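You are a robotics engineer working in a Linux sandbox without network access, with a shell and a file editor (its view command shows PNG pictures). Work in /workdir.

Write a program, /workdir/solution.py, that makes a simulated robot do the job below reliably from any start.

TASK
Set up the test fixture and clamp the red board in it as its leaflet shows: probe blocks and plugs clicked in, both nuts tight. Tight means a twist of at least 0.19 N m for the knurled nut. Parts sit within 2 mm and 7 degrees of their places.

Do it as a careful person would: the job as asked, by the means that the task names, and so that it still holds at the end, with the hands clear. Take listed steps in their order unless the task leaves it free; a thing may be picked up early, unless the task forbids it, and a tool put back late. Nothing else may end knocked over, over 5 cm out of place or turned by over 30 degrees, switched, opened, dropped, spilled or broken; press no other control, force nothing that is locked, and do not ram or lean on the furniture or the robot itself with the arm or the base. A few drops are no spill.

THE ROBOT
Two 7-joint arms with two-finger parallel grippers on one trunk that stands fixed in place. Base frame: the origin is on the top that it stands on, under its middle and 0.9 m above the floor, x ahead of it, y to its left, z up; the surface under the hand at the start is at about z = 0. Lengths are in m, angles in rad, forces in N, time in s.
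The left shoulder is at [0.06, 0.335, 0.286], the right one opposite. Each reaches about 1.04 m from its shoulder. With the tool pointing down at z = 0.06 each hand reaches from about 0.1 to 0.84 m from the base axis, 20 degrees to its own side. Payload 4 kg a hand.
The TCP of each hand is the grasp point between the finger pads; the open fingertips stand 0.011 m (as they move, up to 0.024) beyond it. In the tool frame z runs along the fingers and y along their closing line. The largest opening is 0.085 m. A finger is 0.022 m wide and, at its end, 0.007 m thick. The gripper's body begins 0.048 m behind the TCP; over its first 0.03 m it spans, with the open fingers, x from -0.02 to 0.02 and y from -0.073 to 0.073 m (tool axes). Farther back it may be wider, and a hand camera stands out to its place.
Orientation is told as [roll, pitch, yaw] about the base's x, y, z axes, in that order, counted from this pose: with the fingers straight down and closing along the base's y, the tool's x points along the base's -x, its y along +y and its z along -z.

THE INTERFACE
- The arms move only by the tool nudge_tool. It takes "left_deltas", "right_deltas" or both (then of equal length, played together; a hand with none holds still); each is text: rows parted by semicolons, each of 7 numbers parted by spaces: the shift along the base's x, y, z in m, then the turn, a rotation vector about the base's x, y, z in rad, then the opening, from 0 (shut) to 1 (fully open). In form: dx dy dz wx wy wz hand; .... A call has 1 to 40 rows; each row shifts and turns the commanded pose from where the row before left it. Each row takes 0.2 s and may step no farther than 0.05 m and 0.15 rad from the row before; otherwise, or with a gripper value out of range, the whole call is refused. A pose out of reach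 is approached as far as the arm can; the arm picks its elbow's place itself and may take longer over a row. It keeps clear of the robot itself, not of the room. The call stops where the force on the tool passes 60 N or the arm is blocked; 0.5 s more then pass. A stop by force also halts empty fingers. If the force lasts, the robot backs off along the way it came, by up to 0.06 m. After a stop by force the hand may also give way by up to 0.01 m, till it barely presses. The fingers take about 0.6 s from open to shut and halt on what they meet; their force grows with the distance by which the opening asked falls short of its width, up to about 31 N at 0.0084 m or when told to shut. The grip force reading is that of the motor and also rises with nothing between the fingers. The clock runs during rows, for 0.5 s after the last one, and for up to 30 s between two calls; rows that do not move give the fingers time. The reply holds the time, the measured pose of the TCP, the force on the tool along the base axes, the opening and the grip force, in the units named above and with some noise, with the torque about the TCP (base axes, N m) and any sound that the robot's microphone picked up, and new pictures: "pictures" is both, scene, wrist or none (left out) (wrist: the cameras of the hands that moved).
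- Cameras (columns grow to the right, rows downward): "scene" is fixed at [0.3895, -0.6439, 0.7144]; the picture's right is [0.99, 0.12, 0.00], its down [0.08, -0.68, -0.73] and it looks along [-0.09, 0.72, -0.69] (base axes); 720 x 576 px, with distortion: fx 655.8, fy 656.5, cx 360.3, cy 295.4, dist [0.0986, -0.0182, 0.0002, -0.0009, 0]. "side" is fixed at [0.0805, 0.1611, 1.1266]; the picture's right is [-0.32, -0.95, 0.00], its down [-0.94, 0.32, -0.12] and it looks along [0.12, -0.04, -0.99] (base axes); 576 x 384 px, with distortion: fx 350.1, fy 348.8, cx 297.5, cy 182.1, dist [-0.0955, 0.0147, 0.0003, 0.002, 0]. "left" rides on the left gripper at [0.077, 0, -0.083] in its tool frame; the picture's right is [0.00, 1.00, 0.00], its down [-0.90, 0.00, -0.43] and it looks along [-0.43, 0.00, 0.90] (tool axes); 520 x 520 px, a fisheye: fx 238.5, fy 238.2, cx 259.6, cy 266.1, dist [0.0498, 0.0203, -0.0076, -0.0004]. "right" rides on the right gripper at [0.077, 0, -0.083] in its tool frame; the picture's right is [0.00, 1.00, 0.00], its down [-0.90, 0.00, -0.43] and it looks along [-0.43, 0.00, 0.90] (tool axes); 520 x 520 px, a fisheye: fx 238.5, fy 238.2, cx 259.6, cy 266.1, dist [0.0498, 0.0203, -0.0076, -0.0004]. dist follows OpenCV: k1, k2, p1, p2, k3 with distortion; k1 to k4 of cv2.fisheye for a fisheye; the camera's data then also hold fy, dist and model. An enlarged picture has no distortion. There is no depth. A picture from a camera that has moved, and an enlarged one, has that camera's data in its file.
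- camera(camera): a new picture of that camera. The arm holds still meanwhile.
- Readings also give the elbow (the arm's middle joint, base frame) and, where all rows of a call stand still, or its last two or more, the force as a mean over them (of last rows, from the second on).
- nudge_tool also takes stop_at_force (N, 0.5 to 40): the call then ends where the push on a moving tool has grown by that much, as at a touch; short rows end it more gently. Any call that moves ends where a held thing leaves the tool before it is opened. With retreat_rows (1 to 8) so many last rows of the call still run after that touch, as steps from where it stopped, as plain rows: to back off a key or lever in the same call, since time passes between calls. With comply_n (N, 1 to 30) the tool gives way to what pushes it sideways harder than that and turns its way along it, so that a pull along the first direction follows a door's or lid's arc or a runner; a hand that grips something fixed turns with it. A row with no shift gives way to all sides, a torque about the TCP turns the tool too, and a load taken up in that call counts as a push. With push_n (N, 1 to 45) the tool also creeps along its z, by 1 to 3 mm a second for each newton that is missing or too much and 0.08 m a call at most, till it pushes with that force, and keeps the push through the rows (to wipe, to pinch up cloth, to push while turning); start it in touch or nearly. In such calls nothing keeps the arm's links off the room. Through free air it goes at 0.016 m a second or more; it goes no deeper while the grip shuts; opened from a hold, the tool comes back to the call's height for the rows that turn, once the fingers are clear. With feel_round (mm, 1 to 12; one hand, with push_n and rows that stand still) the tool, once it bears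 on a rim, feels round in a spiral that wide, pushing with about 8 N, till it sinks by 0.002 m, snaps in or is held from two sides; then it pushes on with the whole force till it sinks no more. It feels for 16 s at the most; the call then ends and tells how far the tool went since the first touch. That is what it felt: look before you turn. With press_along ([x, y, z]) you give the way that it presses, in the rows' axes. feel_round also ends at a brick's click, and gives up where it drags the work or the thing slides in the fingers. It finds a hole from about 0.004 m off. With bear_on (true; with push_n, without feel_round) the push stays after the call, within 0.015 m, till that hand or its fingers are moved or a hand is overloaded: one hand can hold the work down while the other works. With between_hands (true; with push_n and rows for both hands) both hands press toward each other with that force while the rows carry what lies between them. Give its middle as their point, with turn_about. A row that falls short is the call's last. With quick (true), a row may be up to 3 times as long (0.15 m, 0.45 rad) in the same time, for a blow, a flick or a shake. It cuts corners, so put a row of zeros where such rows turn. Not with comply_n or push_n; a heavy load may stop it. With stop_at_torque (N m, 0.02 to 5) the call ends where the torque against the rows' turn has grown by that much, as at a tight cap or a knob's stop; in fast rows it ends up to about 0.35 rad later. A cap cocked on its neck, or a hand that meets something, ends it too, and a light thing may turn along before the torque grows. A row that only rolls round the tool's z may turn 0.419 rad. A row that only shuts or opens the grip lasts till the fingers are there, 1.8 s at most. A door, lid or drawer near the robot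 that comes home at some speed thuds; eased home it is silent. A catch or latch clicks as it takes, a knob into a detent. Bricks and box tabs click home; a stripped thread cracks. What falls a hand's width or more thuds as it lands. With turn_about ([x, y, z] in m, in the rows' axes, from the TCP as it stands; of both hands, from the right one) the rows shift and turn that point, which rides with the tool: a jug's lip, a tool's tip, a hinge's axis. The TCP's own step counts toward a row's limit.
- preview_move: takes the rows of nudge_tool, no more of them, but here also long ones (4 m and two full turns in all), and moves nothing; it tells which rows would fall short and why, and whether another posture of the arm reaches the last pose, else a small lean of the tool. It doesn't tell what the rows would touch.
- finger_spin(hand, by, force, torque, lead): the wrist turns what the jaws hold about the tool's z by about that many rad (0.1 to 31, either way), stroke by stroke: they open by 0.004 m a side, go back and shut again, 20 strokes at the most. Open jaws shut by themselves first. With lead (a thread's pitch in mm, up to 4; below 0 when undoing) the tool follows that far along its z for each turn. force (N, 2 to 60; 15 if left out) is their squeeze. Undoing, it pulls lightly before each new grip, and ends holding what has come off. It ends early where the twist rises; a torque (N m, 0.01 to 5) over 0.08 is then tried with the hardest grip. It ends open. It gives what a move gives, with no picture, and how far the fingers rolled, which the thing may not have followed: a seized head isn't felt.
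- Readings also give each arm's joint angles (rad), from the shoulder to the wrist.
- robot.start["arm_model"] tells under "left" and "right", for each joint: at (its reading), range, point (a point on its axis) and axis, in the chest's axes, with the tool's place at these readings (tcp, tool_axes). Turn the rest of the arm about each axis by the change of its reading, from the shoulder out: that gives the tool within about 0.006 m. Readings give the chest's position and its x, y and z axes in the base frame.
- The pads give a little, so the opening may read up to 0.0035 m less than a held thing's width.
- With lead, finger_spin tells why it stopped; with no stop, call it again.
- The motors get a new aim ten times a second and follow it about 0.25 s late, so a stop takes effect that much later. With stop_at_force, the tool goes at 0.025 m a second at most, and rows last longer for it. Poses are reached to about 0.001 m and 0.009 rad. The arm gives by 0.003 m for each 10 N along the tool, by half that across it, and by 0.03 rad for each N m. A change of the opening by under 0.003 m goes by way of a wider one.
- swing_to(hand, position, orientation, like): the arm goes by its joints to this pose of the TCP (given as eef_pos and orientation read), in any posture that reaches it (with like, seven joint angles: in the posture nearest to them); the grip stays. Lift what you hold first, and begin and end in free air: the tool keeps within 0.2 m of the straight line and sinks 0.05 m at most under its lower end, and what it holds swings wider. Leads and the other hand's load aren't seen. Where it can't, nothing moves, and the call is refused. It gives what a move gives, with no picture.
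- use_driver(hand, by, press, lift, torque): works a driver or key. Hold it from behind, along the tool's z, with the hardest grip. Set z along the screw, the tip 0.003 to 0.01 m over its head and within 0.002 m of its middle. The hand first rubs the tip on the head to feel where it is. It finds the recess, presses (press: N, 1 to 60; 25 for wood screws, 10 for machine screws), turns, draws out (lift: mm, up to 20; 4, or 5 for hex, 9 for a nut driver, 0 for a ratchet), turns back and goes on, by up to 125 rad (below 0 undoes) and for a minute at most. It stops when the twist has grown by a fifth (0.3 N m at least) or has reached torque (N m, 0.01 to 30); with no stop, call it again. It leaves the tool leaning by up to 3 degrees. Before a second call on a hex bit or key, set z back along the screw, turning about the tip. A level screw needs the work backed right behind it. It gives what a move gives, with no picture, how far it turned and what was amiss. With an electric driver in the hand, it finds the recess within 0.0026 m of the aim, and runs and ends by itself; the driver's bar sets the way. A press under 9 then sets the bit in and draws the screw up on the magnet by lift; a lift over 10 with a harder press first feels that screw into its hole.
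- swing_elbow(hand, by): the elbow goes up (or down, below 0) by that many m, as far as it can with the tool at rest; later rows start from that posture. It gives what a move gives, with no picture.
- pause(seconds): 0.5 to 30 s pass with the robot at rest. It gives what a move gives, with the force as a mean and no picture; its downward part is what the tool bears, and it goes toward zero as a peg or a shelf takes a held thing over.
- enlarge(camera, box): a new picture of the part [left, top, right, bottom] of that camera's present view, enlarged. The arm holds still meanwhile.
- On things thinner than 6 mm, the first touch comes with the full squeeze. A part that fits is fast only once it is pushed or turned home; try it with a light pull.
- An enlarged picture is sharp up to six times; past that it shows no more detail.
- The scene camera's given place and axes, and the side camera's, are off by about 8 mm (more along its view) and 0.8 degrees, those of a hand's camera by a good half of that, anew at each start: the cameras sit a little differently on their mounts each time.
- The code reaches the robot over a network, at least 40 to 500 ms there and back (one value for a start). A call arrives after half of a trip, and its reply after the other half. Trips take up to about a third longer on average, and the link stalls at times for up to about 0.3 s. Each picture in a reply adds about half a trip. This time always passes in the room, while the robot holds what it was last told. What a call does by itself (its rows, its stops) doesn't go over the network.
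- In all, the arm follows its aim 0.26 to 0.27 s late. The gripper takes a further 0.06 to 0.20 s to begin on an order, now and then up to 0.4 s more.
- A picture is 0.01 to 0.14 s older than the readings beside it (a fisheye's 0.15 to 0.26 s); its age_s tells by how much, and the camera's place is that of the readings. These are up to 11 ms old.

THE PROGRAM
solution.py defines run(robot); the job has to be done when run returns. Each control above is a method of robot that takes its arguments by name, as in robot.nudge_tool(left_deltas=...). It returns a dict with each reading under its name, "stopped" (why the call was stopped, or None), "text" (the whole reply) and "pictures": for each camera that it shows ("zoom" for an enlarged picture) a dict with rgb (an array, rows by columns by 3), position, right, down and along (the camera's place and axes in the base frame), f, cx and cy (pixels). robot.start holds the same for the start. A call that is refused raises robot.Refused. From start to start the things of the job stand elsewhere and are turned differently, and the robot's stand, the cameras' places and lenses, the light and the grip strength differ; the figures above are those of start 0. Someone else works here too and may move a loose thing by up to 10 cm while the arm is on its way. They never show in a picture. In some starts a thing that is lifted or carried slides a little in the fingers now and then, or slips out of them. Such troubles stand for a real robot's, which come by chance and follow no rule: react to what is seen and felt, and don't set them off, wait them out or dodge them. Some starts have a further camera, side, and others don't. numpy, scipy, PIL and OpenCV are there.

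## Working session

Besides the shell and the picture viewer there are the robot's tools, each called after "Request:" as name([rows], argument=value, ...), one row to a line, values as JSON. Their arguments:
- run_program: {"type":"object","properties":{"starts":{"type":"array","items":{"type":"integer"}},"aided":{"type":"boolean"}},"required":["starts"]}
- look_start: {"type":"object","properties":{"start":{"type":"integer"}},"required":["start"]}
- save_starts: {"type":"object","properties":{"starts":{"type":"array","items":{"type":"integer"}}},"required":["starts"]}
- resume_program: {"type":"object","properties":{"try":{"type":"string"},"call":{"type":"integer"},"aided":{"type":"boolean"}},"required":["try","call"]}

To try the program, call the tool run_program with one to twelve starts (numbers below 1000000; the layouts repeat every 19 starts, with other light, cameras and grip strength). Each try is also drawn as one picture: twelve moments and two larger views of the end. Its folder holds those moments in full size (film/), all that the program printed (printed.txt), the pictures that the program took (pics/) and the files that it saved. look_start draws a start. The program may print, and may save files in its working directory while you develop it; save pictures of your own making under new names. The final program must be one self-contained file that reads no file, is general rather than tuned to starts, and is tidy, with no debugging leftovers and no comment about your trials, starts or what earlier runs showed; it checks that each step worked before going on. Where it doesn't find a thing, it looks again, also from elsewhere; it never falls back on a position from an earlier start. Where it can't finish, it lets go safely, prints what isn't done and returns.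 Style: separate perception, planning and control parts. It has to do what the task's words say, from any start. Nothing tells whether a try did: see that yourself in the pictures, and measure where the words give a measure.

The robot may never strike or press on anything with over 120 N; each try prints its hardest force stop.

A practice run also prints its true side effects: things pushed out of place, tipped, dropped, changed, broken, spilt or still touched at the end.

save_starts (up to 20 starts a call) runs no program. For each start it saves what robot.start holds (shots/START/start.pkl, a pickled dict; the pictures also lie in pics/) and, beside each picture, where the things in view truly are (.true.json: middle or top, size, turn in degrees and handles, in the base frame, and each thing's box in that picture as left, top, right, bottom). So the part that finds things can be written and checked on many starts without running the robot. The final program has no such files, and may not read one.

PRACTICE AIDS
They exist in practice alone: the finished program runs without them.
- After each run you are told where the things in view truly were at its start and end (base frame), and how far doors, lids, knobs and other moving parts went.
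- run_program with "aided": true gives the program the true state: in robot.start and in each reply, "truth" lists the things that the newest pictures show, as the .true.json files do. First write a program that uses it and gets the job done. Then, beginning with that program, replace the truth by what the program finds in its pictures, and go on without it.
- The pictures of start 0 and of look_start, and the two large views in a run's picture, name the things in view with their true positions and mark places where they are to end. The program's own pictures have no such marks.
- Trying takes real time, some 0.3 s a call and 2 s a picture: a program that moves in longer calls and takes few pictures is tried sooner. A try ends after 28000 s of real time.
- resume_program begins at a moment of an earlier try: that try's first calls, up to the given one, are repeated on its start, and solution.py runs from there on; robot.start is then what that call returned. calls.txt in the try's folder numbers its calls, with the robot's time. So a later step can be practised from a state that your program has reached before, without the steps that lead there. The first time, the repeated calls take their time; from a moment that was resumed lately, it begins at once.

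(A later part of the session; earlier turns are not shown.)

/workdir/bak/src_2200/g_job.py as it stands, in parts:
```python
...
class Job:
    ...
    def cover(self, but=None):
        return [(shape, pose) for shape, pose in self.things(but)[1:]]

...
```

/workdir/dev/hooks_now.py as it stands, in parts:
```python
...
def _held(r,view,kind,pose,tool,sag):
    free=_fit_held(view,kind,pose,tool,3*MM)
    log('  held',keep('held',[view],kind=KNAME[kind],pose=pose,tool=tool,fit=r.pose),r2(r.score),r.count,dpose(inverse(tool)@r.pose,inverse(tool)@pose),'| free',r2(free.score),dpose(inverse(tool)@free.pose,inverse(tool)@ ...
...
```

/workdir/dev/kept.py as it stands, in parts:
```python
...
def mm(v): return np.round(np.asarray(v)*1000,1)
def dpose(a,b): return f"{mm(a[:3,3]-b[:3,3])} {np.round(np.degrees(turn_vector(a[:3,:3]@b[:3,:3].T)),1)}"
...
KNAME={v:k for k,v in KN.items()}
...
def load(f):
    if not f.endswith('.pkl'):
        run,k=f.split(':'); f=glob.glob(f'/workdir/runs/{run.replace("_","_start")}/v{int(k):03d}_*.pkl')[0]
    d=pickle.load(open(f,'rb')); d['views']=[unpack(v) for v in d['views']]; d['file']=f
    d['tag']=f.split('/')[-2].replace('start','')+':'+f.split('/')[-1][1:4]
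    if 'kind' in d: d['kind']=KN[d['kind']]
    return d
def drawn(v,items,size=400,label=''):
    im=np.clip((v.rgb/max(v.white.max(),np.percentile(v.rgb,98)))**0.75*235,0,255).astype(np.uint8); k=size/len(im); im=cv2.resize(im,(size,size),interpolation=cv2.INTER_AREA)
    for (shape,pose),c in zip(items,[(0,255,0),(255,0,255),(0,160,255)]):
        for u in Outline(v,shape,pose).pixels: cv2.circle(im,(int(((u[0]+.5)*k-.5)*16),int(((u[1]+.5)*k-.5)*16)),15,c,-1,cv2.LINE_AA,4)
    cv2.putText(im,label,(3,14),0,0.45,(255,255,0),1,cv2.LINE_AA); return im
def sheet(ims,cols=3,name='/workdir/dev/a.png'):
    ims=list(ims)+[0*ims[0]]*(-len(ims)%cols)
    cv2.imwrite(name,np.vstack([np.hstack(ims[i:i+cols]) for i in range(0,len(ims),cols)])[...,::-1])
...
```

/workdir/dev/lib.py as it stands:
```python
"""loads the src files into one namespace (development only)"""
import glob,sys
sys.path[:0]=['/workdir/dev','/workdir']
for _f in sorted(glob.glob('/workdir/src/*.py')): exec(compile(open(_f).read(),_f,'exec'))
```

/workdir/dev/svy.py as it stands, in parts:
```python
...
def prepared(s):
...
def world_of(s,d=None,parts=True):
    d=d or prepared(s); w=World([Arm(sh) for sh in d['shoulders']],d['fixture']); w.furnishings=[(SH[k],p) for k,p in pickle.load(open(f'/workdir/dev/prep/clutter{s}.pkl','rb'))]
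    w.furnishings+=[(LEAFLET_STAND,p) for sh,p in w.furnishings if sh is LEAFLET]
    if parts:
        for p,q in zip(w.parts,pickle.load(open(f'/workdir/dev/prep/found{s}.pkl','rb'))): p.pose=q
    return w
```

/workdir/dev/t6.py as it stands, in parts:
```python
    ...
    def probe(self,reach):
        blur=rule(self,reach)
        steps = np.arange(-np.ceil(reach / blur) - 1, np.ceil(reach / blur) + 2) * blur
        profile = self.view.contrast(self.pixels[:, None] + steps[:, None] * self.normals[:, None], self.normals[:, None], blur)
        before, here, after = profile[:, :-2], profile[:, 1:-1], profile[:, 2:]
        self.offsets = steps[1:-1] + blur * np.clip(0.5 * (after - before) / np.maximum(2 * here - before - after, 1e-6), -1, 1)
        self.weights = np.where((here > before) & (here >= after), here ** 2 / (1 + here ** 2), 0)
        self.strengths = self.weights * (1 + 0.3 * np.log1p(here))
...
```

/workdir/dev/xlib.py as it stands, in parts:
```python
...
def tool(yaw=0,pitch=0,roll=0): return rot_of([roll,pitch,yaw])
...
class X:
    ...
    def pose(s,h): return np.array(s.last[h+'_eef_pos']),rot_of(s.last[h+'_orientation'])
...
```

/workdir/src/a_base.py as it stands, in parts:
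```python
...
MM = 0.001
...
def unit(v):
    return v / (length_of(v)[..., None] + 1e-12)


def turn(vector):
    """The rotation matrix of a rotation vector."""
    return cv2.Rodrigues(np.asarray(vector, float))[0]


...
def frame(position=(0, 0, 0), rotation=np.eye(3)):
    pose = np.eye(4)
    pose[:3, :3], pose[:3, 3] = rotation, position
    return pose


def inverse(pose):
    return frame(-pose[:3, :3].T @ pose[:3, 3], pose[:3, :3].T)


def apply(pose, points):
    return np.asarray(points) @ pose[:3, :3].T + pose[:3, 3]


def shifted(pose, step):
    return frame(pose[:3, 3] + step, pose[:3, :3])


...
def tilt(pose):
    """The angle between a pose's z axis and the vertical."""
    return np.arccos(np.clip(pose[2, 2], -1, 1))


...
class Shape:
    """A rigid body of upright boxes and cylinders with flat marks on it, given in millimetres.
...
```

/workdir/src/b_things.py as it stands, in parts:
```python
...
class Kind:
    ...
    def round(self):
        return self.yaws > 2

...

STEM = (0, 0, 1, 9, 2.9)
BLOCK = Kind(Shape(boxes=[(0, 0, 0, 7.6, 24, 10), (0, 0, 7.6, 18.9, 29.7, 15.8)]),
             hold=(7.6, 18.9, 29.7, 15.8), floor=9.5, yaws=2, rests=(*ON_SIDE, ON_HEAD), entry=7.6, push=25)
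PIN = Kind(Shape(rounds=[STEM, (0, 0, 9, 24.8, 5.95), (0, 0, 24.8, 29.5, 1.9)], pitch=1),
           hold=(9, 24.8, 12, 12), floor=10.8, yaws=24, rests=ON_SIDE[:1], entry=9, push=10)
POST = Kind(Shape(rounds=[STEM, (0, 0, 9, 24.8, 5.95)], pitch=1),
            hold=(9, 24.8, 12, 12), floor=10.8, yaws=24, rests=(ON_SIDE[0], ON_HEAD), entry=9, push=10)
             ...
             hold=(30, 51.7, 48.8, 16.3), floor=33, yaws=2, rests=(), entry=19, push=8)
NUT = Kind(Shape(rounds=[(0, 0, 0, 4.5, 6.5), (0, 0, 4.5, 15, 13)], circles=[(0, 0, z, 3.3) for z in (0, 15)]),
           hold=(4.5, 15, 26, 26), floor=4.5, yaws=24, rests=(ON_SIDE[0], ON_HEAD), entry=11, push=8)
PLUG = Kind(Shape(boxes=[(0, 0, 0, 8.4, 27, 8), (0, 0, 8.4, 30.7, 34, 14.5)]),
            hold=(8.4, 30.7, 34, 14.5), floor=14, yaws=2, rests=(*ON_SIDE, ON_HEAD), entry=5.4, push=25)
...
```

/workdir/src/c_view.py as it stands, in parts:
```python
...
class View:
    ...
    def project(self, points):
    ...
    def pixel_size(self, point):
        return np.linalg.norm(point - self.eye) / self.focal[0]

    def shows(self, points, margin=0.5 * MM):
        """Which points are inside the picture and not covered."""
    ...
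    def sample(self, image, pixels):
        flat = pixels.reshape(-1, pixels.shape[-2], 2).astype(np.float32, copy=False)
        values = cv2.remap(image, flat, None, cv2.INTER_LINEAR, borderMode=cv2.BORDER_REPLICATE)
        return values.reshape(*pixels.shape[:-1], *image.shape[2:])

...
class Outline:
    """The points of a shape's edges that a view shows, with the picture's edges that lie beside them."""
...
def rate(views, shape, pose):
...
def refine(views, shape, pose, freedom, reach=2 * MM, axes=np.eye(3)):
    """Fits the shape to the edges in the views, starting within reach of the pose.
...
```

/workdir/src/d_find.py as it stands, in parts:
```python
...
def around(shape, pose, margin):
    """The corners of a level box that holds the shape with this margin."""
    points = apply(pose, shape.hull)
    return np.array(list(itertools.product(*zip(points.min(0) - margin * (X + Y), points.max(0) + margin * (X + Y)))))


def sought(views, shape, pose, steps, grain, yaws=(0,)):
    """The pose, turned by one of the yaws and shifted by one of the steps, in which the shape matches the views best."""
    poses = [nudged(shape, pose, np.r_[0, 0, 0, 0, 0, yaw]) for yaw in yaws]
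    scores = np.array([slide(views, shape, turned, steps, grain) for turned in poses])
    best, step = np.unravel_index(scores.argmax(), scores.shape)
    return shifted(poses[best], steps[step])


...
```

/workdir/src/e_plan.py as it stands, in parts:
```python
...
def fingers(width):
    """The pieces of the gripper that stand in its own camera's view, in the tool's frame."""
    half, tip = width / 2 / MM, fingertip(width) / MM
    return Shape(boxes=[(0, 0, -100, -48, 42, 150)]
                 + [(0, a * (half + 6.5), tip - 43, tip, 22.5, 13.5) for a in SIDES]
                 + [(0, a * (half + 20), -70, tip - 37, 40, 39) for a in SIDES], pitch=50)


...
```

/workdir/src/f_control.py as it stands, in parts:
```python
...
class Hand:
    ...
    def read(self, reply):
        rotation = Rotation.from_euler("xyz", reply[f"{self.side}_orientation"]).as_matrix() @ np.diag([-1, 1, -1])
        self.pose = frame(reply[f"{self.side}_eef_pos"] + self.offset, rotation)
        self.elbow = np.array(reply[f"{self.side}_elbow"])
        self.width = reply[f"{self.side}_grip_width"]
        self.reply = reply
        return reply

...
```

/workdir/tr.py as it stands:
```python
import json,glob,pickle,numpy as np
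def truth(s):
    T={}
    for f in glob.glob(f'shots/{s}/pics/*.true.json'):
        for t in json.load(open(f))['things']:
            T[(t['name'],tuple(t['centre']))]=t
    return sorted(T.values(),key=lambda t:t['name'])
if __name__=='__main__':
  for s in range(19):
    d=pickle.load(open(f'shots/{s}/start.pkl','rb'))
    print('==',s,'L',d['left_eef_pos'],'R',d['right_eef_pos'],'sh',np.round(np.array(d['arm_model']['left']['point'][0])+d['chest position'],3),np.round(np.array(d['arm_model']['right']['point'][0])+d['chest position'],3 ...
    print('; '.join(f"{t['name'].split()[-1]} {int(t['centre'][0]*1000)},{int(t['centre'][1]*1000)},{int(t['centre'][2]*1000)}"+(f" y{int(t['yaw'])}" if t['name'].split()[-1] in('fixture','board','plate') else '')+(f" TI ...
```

```bash
cd /workdir/dev && cat > t9.py <<'EOF'
from kept import *
import sys
def data(kind):
    out=[]
    for f in sorted(glob.glob('/workdir/runs/016_*/v*_confirm.pkl')):
        d=load(f)
        if d['kind'] is kind and tilt(d['fit'])<0.02 and abs(d['fit'][2,3])<0.002 and rate(d['views'][1:],kind.shape,d['fit']).score>0.1:
            out.append(([v.around(apply(d['fit'],kind.shape.middle),kind.shape.reach+0.005) for v in d['views']],d['fit']))
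    return out
def search(kind,make,x):
    D=data(kind); x=np.array(x,float)
    def ev(x):
        sh=make(*x); F=[refine(v,sh,p,np.array([.002,.002,.0001,0,0,0 if kind.round else .01]),2*MM) for v,p in D]
        return np.mean([f.score for f in F]),np.mean([f.pose[2,3] for f in F])
    best=ev(x); print(KNAME[kind],len(D),x,round(best[0],3),mm(best[1]))
    for step in (0.5,0.25):
        for _ in range(2):
            for i in range(len(x)):
                for s in (step,-step):
                    y=x.copy(); y[i]+=s; e=ev(y)
                    if e[0]>best[0]+0.002: x,best=y,e; break
    print('  ->',x,round(best[0],3),mm(best[1]))
search(PLUG,lambda l,w,f,t,sl,sw:Shape(boxes=[(0,0,0,f,sl,sw),(0,0,f,t,l,w)]),[34,14.5,8.4,30.7,27,8])
search(POST,lambda r,f,t,sr,sf:Shape(rounds=[(0,0,sf,f,sr),(0,0,f,t,r)],pitch=1),[5.95,9,24.8,2.9,1])
search(PIN,lambda r,f,t,sr,sf,tt:Shape(rounds=[(0,0,sf,f,sr),(0,0,f,t,r),(0,0,t,tt,1.9)],pitch=1),[5.95,9,24.8,2.9,1,29.5])
search(NUT,lambda r,f,t,sr,h:Shape(rounds=[(0,0,0,f,sr),(0,0,f,t,r)],circles=[(0,0,z,h) for z in (0,t)]),[13,4.5,15,6.5,3.3])
EOF
OMP_NUM_THREADS=1 python3 t9.py
```

```text
plug 12 [34.  14.5  8.4 30.7 27.   8. ] 0.496 -0.0
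  -> [34.5 14.   8.4 30.7 27.   8. ] 0.536 -0.0
post 7 [ 5.95  9.   24.8   2.9   1.  ] 0.593 -0.8
  -> [ 5.95 10.5  25.55  2.9   0.5 ] 0.665 -0.9
pin 7 [ 5.95  9.   24.8   2.9   1.   29.5 ] 0.685 -0.8
  -> [ 5.95 10.25 25.3   1.9   1.   30.  ] 0.744 -0.9
nut 6 [13.   4.5 15.   6.5  3.3] 0.668 -0.1
  -> [12.5   4.25 15.5   6.5   3.3 ] 0.757 0.0
```

```bash
cd /workdir && cat > dev/ed.py <<'EOF'
def sub(f,a,b,n=1):
    f='/workdir/src/'+f if '/' not in f else f
    s=open(f).read(); assert s.count(a)==n,(f,a,s.count(a)); open(f,'w').write(s.replace(a,b))
def block(f,start,end,new):
    """replaces from the line that begins with start up to (not including) the one that begins with end"""
    f='/workdir/src/'+f; s=open(f).read(); assert s.count(start)==1,(start,s.count(start)); i=s.index(start); j=s.index(end,i+1) if end else len(s)
    open(f,'w').write(s[:i]+new+s[j:])
EOF
cd dev && python3 - <<'EOF'
from ed import *
f='b_things.py'
sub(f,"STEM = (0, 0, 1, 9, 2.9)","STEM, COLLAR = (0, 0, 0, 9.3, 2.8), (0, 0, 9.3, 24.6, 5.95)")
sub(f,"[STEM, (0, 0, 9, 24.8, 5.95), (0, 0, 24.8, 29.5, 1.9)]","[STEM, COLLAR, (0, 0, 24.6, 29.5, 1.9)]")
sub(f,"[STEM, (0, 0, 9, 24.8, 5.95)]","[STEM, COLLAR]")
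sub(f,"hold=(9, 24.8, 12, 12)","hold=(9.3, 24.6, 12, 12)",2)
sub(f,"(0, 0, 4.5, 15, 13)]","(0, 0, 4.5, 15.2, 12.6)]")
sub(f,"(0, 0, 8.4, 30.7, 34, 14.5)]","(0, 0, 8.4, 30.7, 34.2, 14)]")
EOF
cat > t10.py <<'EOF'
from kept import *
import time
def fix_cover(v,tool):
    sh=v.cover[-1][0]; w=2*(sh.boxes[2][1]-0.0065); v.cover[-1]=(fingers(w),v.cover[-1][1])
def merit(view,shape,pose):
    o=Outline(view,shape,pose)
    if len(o.points)<8: return 0
    sp=max(0.9,0.4*MM/view.pixel_size(apply(pose,shape.middle))); o.probe(min(13.,3*sp))
    return (o.strengths*np.exp(-0.5*(o.offsets/sp)**2)).max(1).sum()
def held2(view,kind,pose,tool,info=None):
    shape=kind.shape; level = unit(tool[:3, 1] * [1, 1, 0]); axes = np.array([np.cross(level, Z), level, Z]).T
    freedom = np.array([0.002, 0.001, 0.0001, 0.003, 0.008, 0.003])
    near=refine([view],shape,pose,freedom,2.5*MM,axes); m0=merit(view,shape,near.pose)
    steps=np.array([x*axes[:,0]+z*Z for x in np.arange(-12,12.1,0.7) for z in (0,-3,-6)])*MM
    C=[]
    for swing in np.arange(-4,5)*0.08:
        st=sought([view],shape,frame(tool[:3,3],turn(level*swing))@shifted(pose,-tool[:3,3]),steps,0.7*MM)
        f=refine([view],shape,st,freedom*[1,1,2,1,2,1],2*MM,axes); C.append((merit(view,shape,f.pose),f))
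    m,f=max(C,key=lambda c:c[0])
    return near,m0,f,m
ims=[]
for f in sorted(glob.glob('/workdir/runs/016_*/v*_held.pkl')):
    d=load(f); v=d['views'][0]; fix_cover(v,d['tool']); k=d['kind']; it=inverse(d['tool'])
    p=d['pose']
    if k in(PIN,POST): p=shifted(p,1*MM*Z)
    near,m0,w,m=held2(v,k,p,d['tool'])
    if near.score<0.6 or m>1.1*m0: print(d['tag'],KNAME[k],f"{near.score:.2f} {near.count} {dpose(it@near.pose,it@p)} | x{m/m0:.2f} {w.score:.2f} {w.count} {dpose(it@w.pose,it@p)}")
    if m>1.2*m0: ims.append(drawn(v,[(k.shape,w.pose),(k.shape,near.pose)],label=d['tag']))
sheet(ims[:9])
EOF
time OMP_NUM_THREADS=1 python3 t10.py
```

```text
016_0:023 pin 0.57 103 [-0.5  0.8  0.2] [ 0.1  0.3 -0. ] | x1.07 0.62 103 [-3.6  0.9  4.2] [ 0.1 -1.2 -0. ]
016_0:032 post 0.66 73 [0.6 1.  0. ] [ 0.  -0.2 -0. ] | x1.14 0.74 76 [-2.6  0.8  5.8] [0.1 4.2 0. ]
016_0:036 post 0.62 39 [0.4 0.6 0.1] [ 0.  -0.5  0. ] | x1.29 0.80 41 [-3.3  0.7  2. ] [-0.  -4.8 -0. ]
016_0:040 post 0.58 51 [0.4 0.8 0.2] [ 0.1 -0.1  0. ] | x1.49 0.65 66 [1.7 0.9 3.3] [-0.2  7.9 -0.1]
016_0:054 sleeve 0.61 67 [0.5 0.7 0. ] [-0.1 -0.9 -0. ] | x1.12 0.63 72 [-2.5  0.5  5.8] [-0.1  2.2  0. ]
016_0:063 plate 0.30 266 [-1.2 -1.4 -0. ] [ 0.1  0.6 -0.2] | x1.17 0.26 356 [ 9.2 -0.2 -0.8] [ 0.1  8.7 -0.1]
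016_0:076 plug 0.44 102 [-0.9 -0.9  0.2] [ 0.  -0.  -0.1] | x1.44 0.64 99 [-2.4 -0.9  0.8] [ 0.3  8.9 -0.1]
016_0:090 plug 0.58 121 [ 1.2  1.1 -0.4] [ 0.   0.3 -0.1] | x1.08 0.62 124 [ 2.5  1.  -0.1] [ 0.   6.7 -0. ]
016_3:029 post 0.59 60 [-0.9  0.7  0.4] [ 0.   0.1 -0. ] | x1.20 0.72 59 [-4.7  0.5  4.4] [ 0.1 -2.1 -0. ]
016_3:037 board 0.54 254 [-0.3  0.8  0.2] [-0.   0.2  0.1] | x0.96 0.53 253 [-1.5  0.4  2.8] [-0.  -3.3 -0. ]
016_3:039 board 0.56 254 [-0.1  0.   0.1] [-0.   0.1  0.1] | x1.09 0.61 253 [-0.9 -0.4  2.5] [ 0.1 -0.8 -0.1]
016_3:051 plate 0.45 286 [-0.2  0.7 -0. ] [ 0.   0.2 -0. ] | x0.84 0.34 329 [-2.1  0.7  5.7] [-0.   4.6 -0. ]
016_3:071 plug 0.65 93 [0.2 0.4 0.1] [-0.   1.1  0. ] | x1.29 0.65 113 [-0.7  1.3 -0.6] [ 0.1 -3.4 -0.1]
016_6:007 block 0.69 68 [ 0.1 -0.   0.1] [ 0.1  0.2 -0. ] | x1.11 0.82 66 [-2.2 -0.   2.6] [ 0.1 -1.5 -0. ]
016_6:032 post 0.56 62 [ 0.3 -0.  -0.1] [-0.   0.6  0. ] | x0.94 0.51 65 [-2.6  0.1  4.6] [ 0.   3.9 -0. ]
016_6:053 plate 0.52 285 [-0.5  1.1  0. ] [ 0.  -0.2  0.1] | x0.70 0.36 287 [-0.2  0.8 -0.2] [ 0.1 -3.4 -0. ]
016_6:067 plug 0.56 102 [ 1.3 -0.2 -0.2] [-0.  -0.4  0.1] | x0.98 0.65 86 [ 1.1 -0.1  2.2] [ 0.1  3.4 -0.1]
016_6:071 plug 0.54 91 [0.5 0.1 0. ] [ 0.1 -0.3 -0.1] | x1.20 0.62 100 [ 0.2 -0.3  5.1] [ 0.1 12.9 -0.1]
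016_9:007 block 0.85 36 [0.1 0.4 0.1] [ 0.  -0.1 -0. ] | x1.23 0.61 66 [2.  0.4 1. ] [ 0.  14.9 -0. ]
016_9:028 post 0.66 55 [-0.1  0.5  0.1] [ 0.1 -0.2 -0. ] | x1.12 0.69 59 [-1.5  0.4  2.8] [ 0.1  3.2 -0. ]
016_9:043 sleeve 0.62 59 [-1.3  0.   0.1] [ 0.  -0.6 -0. ] | x1.19 0.74 63 [-2.8  0.   3. ] [-0.1  1.7  0. ]
016_9:051 plate 0.55 270 [-0.6  0.  -0. ] [-0.1 -0.   0.1] | x1.01 0.54 282 [-0.6  0.1 -0. ] [-0.1  0.   0. ]
016_9:065 plug 0.59 92 [0.8 0.8 0.1] [ 0.   1.1 -0.1] | x1.12 0.51 118 [-0.2  1.   5.5] [-0.   9.2  0.1]
016_9:069 plug 0.66 89 [ 0.7  0.  -0. ] [ 0.   0.3 -0. ] | x1.15 0.73 89 [ 1.5 -0.2  0.2] [ 0.1  3.  -0.1]
real	0m22.533s
user	0m21.740s
sys	0m0.748s
```

```bash
cd /workdir/dev && cat > t11.py <<'EOF'
exec(open('t10.py').read().split("ims=[]")[0])
ims=[]
for tag,dz in (('016_0:76',4),('016_0:63',0),('016_0:40',1),('016_6:71',0),('016_0:23',1),('016_3:37',0)):
    d=load(tag); v=d['views'][0]; fix_cover(v,d['tool']); k=d['kind']; it=inverse(d['tool']); p=shifted(d['pose'],dz*MM*Z)
    near,m0,w,m=held2(v,k,p,d['tool'])
    print(d['tag'],KNAME[k],f"{near.score:.2f} {near.count} {dpose(it@near.pose,it@p)} | x{m/m0:.2f} {w.score:.2f} {w.count} {dpose(it@w.pose,it@p)}")
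    ims.append(drawn(v,[(k.shape,near.pose)],label=d['tag']))
sheet(ims)
EOF
OMP_NUM_THREADS=1 python3 t11.py; cd ..; python3 dev/show.py 016_start0 352 372 | cut -c1-200
```

```text
016_0:076 plug 0.66 102 [-2.2 -1.   0.6] [ 0.1  0.8 -0. ] | x1.01 0.67 102 [-1.9 -1.   0.3] [ 0.1  1.  -0.1]
016_0:063 plate 0.30 266 [-1.2 -1.4 -0. ] [ 0.1  0.6 -0.2] | x1.17 0.26 356 [ 9.2 -0.2 -0.8] [ 0.1  8.7 -0.1]
016_0:040 post 0.58 51 [0.4 0.8 0.2] [ 0.1 -0.1  0. ] | x1.49 0.65 66 [1.7 0.9 3.3] [-0.2  7.9 -0.1]
016_6:071 plug 0.54 91 [0.5 0.1 0. ] [ 0.1 -0.3 -0.1] | x1.20 0.62 100 [ 0.2 -0.3  5.1] [ 0.1 12.9 -0.1]
016_0:023 pin 0.57 103 [-0.5  0.8  0.2] [ 0.1  0.3 -0. ] | x1.07 0.62 103 [-3.6  0.9  4.2] [ 0.1 -1.2 -0. ]
016_3:037 board 0.54 254 [-0.3  0.8  0.2] [-0.   0.2  0.1] | x0.96 0.53 253 [-1.5  0.4  2.8] [-0.  -3.3 -0. ]
== 016_start0
[356 570s] confirm v061 0.47 last 0.46 [-0.4 0.4 0] [0 0 0.8] at [417.9 -166.8 25.9] tilt 0
[360 577s] took w 18.2 of 16.3 [0.8 0 0] [0. 0 0.]
[362 582s] fixture v062 0.42 295 [1.1 0.5 0.3] [0. 0 0.]
[363 582s] held v063 0.44 242 [-2.6 -1.1 0] [0 1. -0.5] | free 0.44 [-2.3 -1.2 0.9] [0.1 1.9 -0.5]
[365 602s] l 5 push8 f3 [379.1 130.6 110.6] F [6.5, 5.2, 7.8] w 0.0186 went: [-0.0008, -0.001, -0.0006]
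[365 602s] drive True from [-0.2 -1.3 22.8] [0.1 0.2 0] to [-1.3 -3.3 -0.3] [0.5 -1.5 -3.]
[368 606s] fixture v064 0.65 277 [0.4 0.5 -0.2] [0 0 0.2]
[368 606s] seated? plate 0.48 278 [1. -0.8 0.7] [0.1 0.3 0.1]
[368 606s] SEATED pressure plate
[368 606s] PLAN left knurled nut L seat 0.07 lean 2 0 w 26.0 short 0 real 1240
[372 614s] confirm v065 0.65 last 0.69 [1.1 0 0.9] [-2.9 -1.9 0] at [402.8 398.6 21.5] tilt 1
```

View /workdir/dev/a.png

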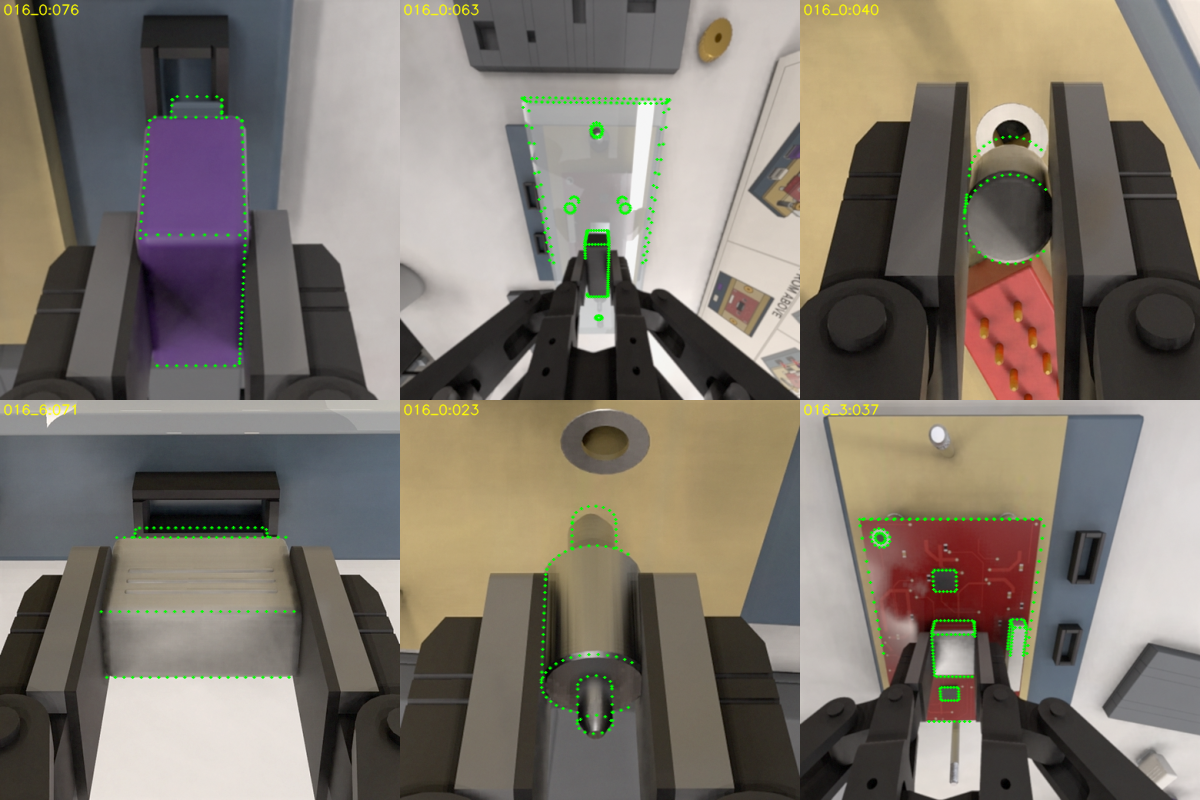

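```bash
cd /workdir && for s in 0 3 6 9; do echo "== $s"; grep -E "PLAN|heard" runs/016_start$s/out.txt | sed -E 's/.*PLAN ([a-z ]+) [LR] .*/\1/; s/.*(heard: [a-z, ]+).*/  -> \1/' | uniq | tr '\n' ';' | sed 's/;  ->/ ->/g; s/heard: //g'; echo; done
cd dev && cat > t12.py <<'EOF'
from svy import *
ims=[]
for s in range(19):
    d=prepared(s); L=[p for k,p in pickle.load(open(f'/workdir/dev/prep/clutter{s}.pkl','rb')) if k==0][0]
    u,v=np.meshgrid(np.linspace(-0.105,0.105,256),np.linspace(0.272,0.092,220)); P=apply(L,np.dstack([u,v,0*u]))
    best=None
    for x in d['shots']:
        for t in [x[1],*x[2]]:
            sh=t.shows(P[::8,::8]).mean(); q=sh**4/t.pixel_size(P[110,128])*abs(unit(t.eye-P[110,128])@L[:3,2])
            if best is None or q>best[0]: best=(q,t)
    t=best[1]; im=t.sample(t.rgb,t.project(P)).astype(float); im=np.clip(im/np.percentile(im,90,axis=(0,1))*230,0,255).astype(np.uint8); cv2.putText(im,str(s),(3,20),0,0.6,(255,0,0),2); ims.append(im)
ims.append(0*im)
cv2.imwrite('a.png',np.vstack([np.hstack(ims[i:i+5]) for i in range(0,20,5)])[...,::-1])
EOF
cd .. && OMP_NUM_THREADS=1 python3 dev/t12.py && mv a.png dev/a.png
```

```text
== 0
red probe block -> snap ;yellow probe block -> snap ;blue probe block -> snap ;orange probe block -> snap ;orange probe block;front locating pin;back locating pin;back support post;front support post;red board;left stop sleeve;right stop sleeve;pressure plate;left knurled nut;right knurled nut;purple plug -> snap ;white plug -> snap ;
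== 3
red probe block -> snap ;yellow probe block -> snap ;blue probe block -> snap ;orange probe block -> snap ;front locating pin;back locating pin;back support post;front support post;red board;left stop sleeve;right stop sleeve;pressure plate;left knurled nut;right knurled nut;purple plug -> snap ;white plug -> snap ;
== 6
red probe block -> snap ;yellow probe block -> snap ;blue probe block -> snap ;orange probe block -> snap ;front locating pin;back locating pin -> pop;back locating pin;back support post;front support post;red board;left stop sleeve;right stop sleeve;pressure plate;left knurled nut;right knurled nut;purple plug -> snap ;white plug -> snap ;
== 9
red probe block -> snap ;yellow probe block -> snap ;blue probe block -> snap ;orange probe block -> snap ;front locating pin;back locating pin;back support post;front support post;red board;left stop sleeve;right stop sleeve;pressure plate;left knurled nut;right knurled nut;purple plug -> snap ;white plug -> snap ;white plug;
```

View /workdir/dev/a.png

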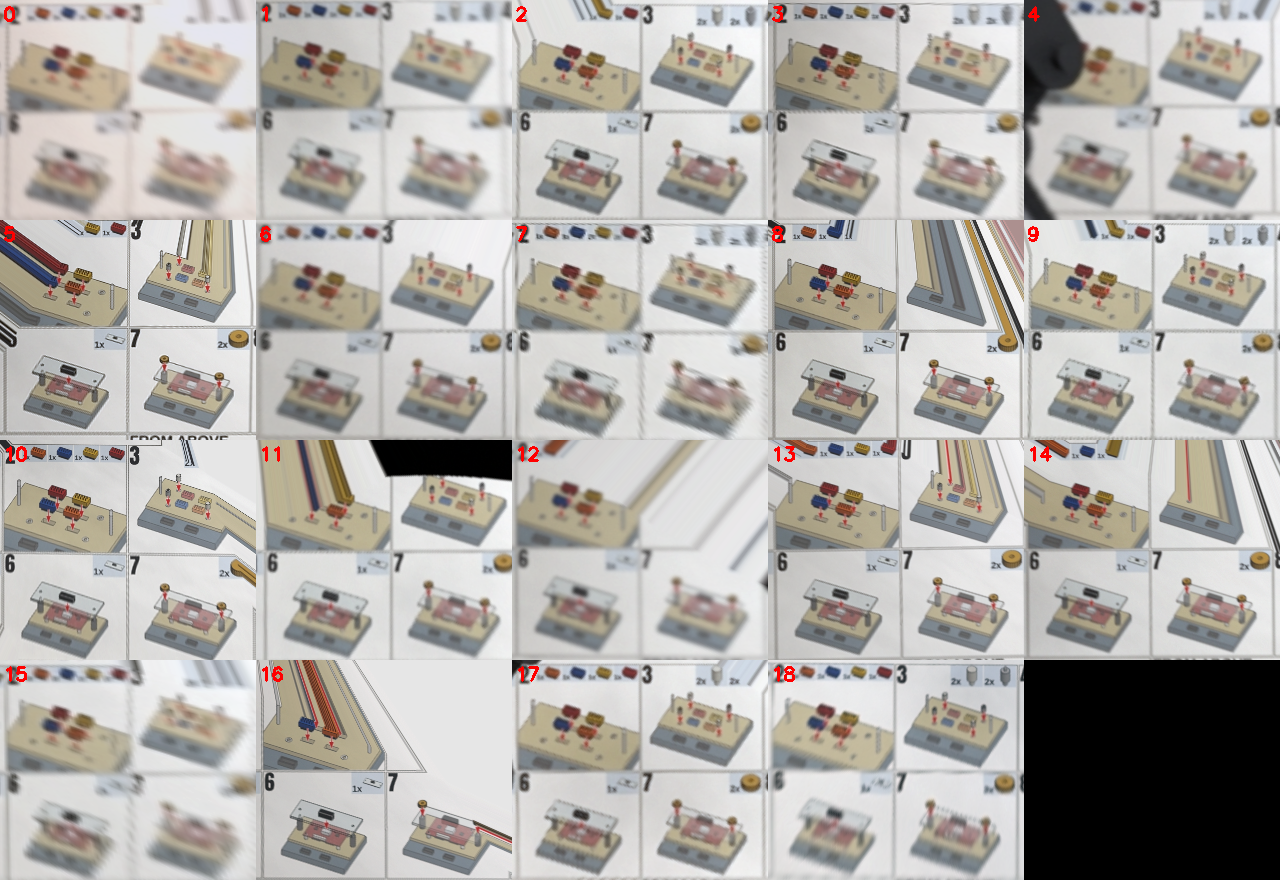

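```bash
cd /workdir && python3 dev/show.py 016_start6 208 246 | cut -c1-230 | grep -v "fixture v"; grep -H -B6 -A2 "snap" runs/0{07,08,09,10,11}_start0/out.txt | grep -E "PLAN|snap" | sed -E 's/\[-?[0-9.]+(, -?[0-9.]+){6}\]//' | cut -c6-260 | tail -20
```

```text
== 016_start6
[211 307s] confirm v023 0.8 last 0.8 [-0.4 -1.2 2.3] [0.2 -0.4 0] at [347.7 186.1 43.] tilt 0
[211 307s] SEATED front locating pin
[211 307s] PLAN back locating pin L seat 2.46 lean 45 45 w 12.0 short 4.0 real 656
[215 313s] confirm v024 0.65 last 0.64 [-0.1 -1.7 0] [0. 0 3.9] at [473.4 414.5 6.] tilt 90
[218 318s] took w 12.0 of 12.0 [-0.8 0 -0.7] [0. 0 0.]
[221 327s] held v026 0.81 57 [0. 0 0.1] [0 1.6 0] | free 0.85 [-1.5 0 1.8] [0 1. -0.]
[223 338s] l 5 push10 f3 [427.6 84.7 61.6] F [0.2, -0.4, 1.4] w 0.012 went: [-0.0006, 0.0013, 0.0003] | row 5 (left hand): SANK
[223 338s] drive True from [-0.1 -0.6 7.9] [0 0.1 -0.2] to [-0.5 1. -2.] [-0.8 -1. -2.]
[224 339s] l 1 [427.6 84.8 61.7] F [-0.2, 0.3, 0.7] w 0.0169 heard: pop
[226 343s] again back locating pin
[226 343s] PLAN back locating pin L seat 0.12 lean 1 0 w 12.0 short 0 real 720
[230 353s] confirm v027 0.71 last 0.69 [0.3 -1. -2.4] [2. 0.5 0] at [412.4 73.8 42.2] tilt 1
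[233 358s] took w 12.0 of 12.0 [0. 0 0.4] [0. 0 0.]
[234 375s] l 5 push10 f2 [412.1 74.1 62.2] F [-2.1, -4.2, 7.8] w 0.012 went: [-0.0002, 0.0003, -0.0001]
[234 375s] drive True from [0 0 -0.6] [0. 0 0.] to [-0.1 0.4 -0.7] [0. 0 0.]
[238 380s] seated? pin 0.6 125 [1.3 0.2 -3.4] [-0.4 0.8 0]
[238 380s] again back locating pin
[238 380s] PLAN back locating pin L seat 0.19 lean 8 9 w 12.0 short 0 real 787
[242 385s] confirm v029 0.71 last 0.7 [-0.3 0.3 0.2] [0.8 0.6 0] at [412.6 74.3 42.3] tilt 2
[242 385s] SEATED back locating pin
[242 385s] PLAN back support post L seat 0.61 lean 27 27 w 12.0 short 0 real 797
[246 393s] confirm v030 0.58 last 0.48 [-0.4 -0.1 0] [0 0 0.] at [168.9 467.8 11.8] tilt 0
008_start0/out.txt:[31 49s]     nudge_ l 5 {'push_n': 25, 'press_along': [0, 0, -1], 'feel_round': 3} [399.1 153.7  63.3] F [0.3, 0.4, 1.0] w 0.0158  stopped in row 5 (left hand): it sank and bears again, or is held from two sides; the commanded pose is n
008_start0/out.txt:[53 79s]     nudge_ l 5 {'push_n': 25, 'press_along': [0, 0, -1], 'feel_round': 3} [399.2 106.2  62.4] F [-1.2, -1.9, 0.4] w 0.016  stopped in row 5 (left hand): it sank and bears again, or is held from two sides; the commanded pose is 
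008_start0/out.txt:[84 132s]     nudge_ r 5 {'push_n': 25, 'press_along': [0, 0, -1], 'feel_round': 3} [361.  153.7  60.3] F [-0.6, -0.1, 0.3] w 0.0159  stopped in row 5 (right hand): it sank and bears again, or is held from two sides; the commanded pose 
010_start0/out.txt-[88 0s] PLAN orange probe block right 1.17 lean 18 w 29.7
010_start0/out.txt:[101 164s]     nudge_ r 5 {'push_n': 25, 'press_along': [0, 0, -1], 'feel_round': 3} [364.2 106.   65.8] F [0.4, 0.3, -0.5] w 0.0298  the right tool went since the first touch: [-0.0003, -0.003, -0.0082] | heard: snap | stopped in row 5
010_start0/out.txt-[170 282s] PLAN red board right 0.33 lean 0 w 20.5
010_start0/out.txt:[183 300s]     nudge_ r 5 {'push_n': 8, 'press_along': [0, 0, -1], 'feel_round': 3} [379.8 131.8  80.4] F [-0.5, 0.0, 1.8] w 0.0219  the right tool went since the first touch: [0.0, -0.0002, -0.0004] | heard: snap | stopped in row 5 (ri
011_start0/out.txt:[284 769s]     nudge_ l 5 {'push_n': 25, 'press_along': [0, 0, -1], 'feel_round': 3} [296.4 159.8  68. ] F [-0.8, 0.7, 0.8] w 0.0146  the left tool went since the first touch: [-0.0003, -0.0001, -0.0057] | heard: snap | stopped in row 5
011_start0/out.txt:[300 796s]     nudge_ l 5 {'push_n': 25, 'press_along': [0, 0, -1], 'feel_round': 3} [292.9  95.8  64.9] F [1.2, 0.1, 0.9] w 0.0339  the left tool went since the first touch: [-0.0027, -0.0005, -0.0058] | heard: snap | stopped in row 5 
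```

```bash
cd /workdir && grep -H -o -E "^\[[0-9]+ [0-9]+s\]|heard: [a-z, ]+" runs/0{07,08,09,10,11}_start0/out.txt | grep -B1 heard | grep -v '^--' | paste - - | sed -E 's/runs\///; s/_start0\/out.txt//g' | awk '{print $1,$2,$4,$5}' | tr '\n' ';'; echo; sed -n '/PLAN red board/,$p' runs/010_start0/out.txt | head -20 | sed -E 's/\[-?[0-9.]+(, -?[0-9.]+){6}\]//' | cut -c1-250; head -5 runs/016_start0/calls.txt | cut -c1-200; ls runs/016_start0 | grep -v -E "^(ck|v[0-9])"
```

```text
008:[31 49s] snap ;008:[53 79s] snap ;008:[84 132s] snap ;010:[101 164s] snap ;010:[183 300s] snap ;010:[211 352s] thud ;011:[284 769s] snap ;011:[300 796s] snap ;
[170 282s] PLAN red board right 0.33 lean 0 w 20.5
[174 286s] loose 0.71 697 [0.9 1.2 1.2] [-3.6 -7.8  0.3]
[179 295s] fixture 0.79 271 [-0.2  0.5 -0.3] [-0.  -0.  -0.1]
[180 295s] held 0.67 255 [-1.3  1.2  0. ] [0.1 0.5 0. ]
[183 300s]     nudge_ r 5 {'push_n': 8, 'press_along': [0, 0, -1], 'feel_round': 3} [379.8 131.8  80.4] F [-0.5, 0.0, 1.8] w 0.0219  the right tool went since the first touch: [0.0, -0.0002, -0.0004] | heard: snap | stopped in row 5 (right hand): it 
[186 302s] SEATED red board depth [ 0.9 -0.5  0.1] check 0.7 [-0.2  0.6 -0.2] real 304
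[186 302s] CHECKPOINT left stop sleeve
[186 302s] PLAN left stop sleeve right 0.06 lean 0 w 17.8
[190 307s] loose 0.82 187 [0.  0.8 0. ] [-0. -0. -0.]
[195 315s] fixture 0.64 312 [-0.1 -0.5  0.2] [-0.2  0.1  0.3]
[196 315s] held 0.73 59 [-1.2  1.3 -0. ] [ 0.1 -0.7 -0. ]
[198 328s]     nudge_ r 5 {'push_n': 8, 'press_along': [0, 0, -1], 'feel_round': 3} [379.9 221.5  75.8] F [0.1, 0.8, 1.4] w 0.0168  the right tool went since the first touch: [-0.0003, -0.0013, -0.0002] | stopped in row 5 (right hand): it sank and be
[201 331s] SEATED left stop sleeve depth [ 1.5 -1.5 -0. ] check 0.88 [ 0.6 -0.2 -0.3] real 377
[201 331s] CHECKPOINT right stop sleeve
[201 331s] PLAN right stop sleeve left 0.06 lean 0 w 17.8
[205 338s] loose 0.83 187 [1.5 0.9 0. ] [-0.  0.  0.]
[209 344s]     nudge_ r 14  [379.4 222.1 157.2] F [-0.6, -0.7, 0.1] w 0.0226  right hand out of reach, approached as far as the arm can: row 2 (row 2: the arm would meet the other arm; short by 0.037 m and 0.0 rad)
[211 352s]     nudge_ l 18  [431.8  82.3 168.4] F [-1.1, -1.8, 0.3] w 0.0  heard: thud | stopped in row 15 (left hand): the held thing left the tool
[211 352s] Traceback (most recent call last):
  File "<string>", line 40, in run
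1 10.8 s nudge_tool
2 10.8 s camera
3 10.9 s enlarge
4 11.0 s enlarge
5 11.1 s enlarge
calls.txt
film
film.png
out.txt
pics
printed.txt
solution.py
start.pkl
```

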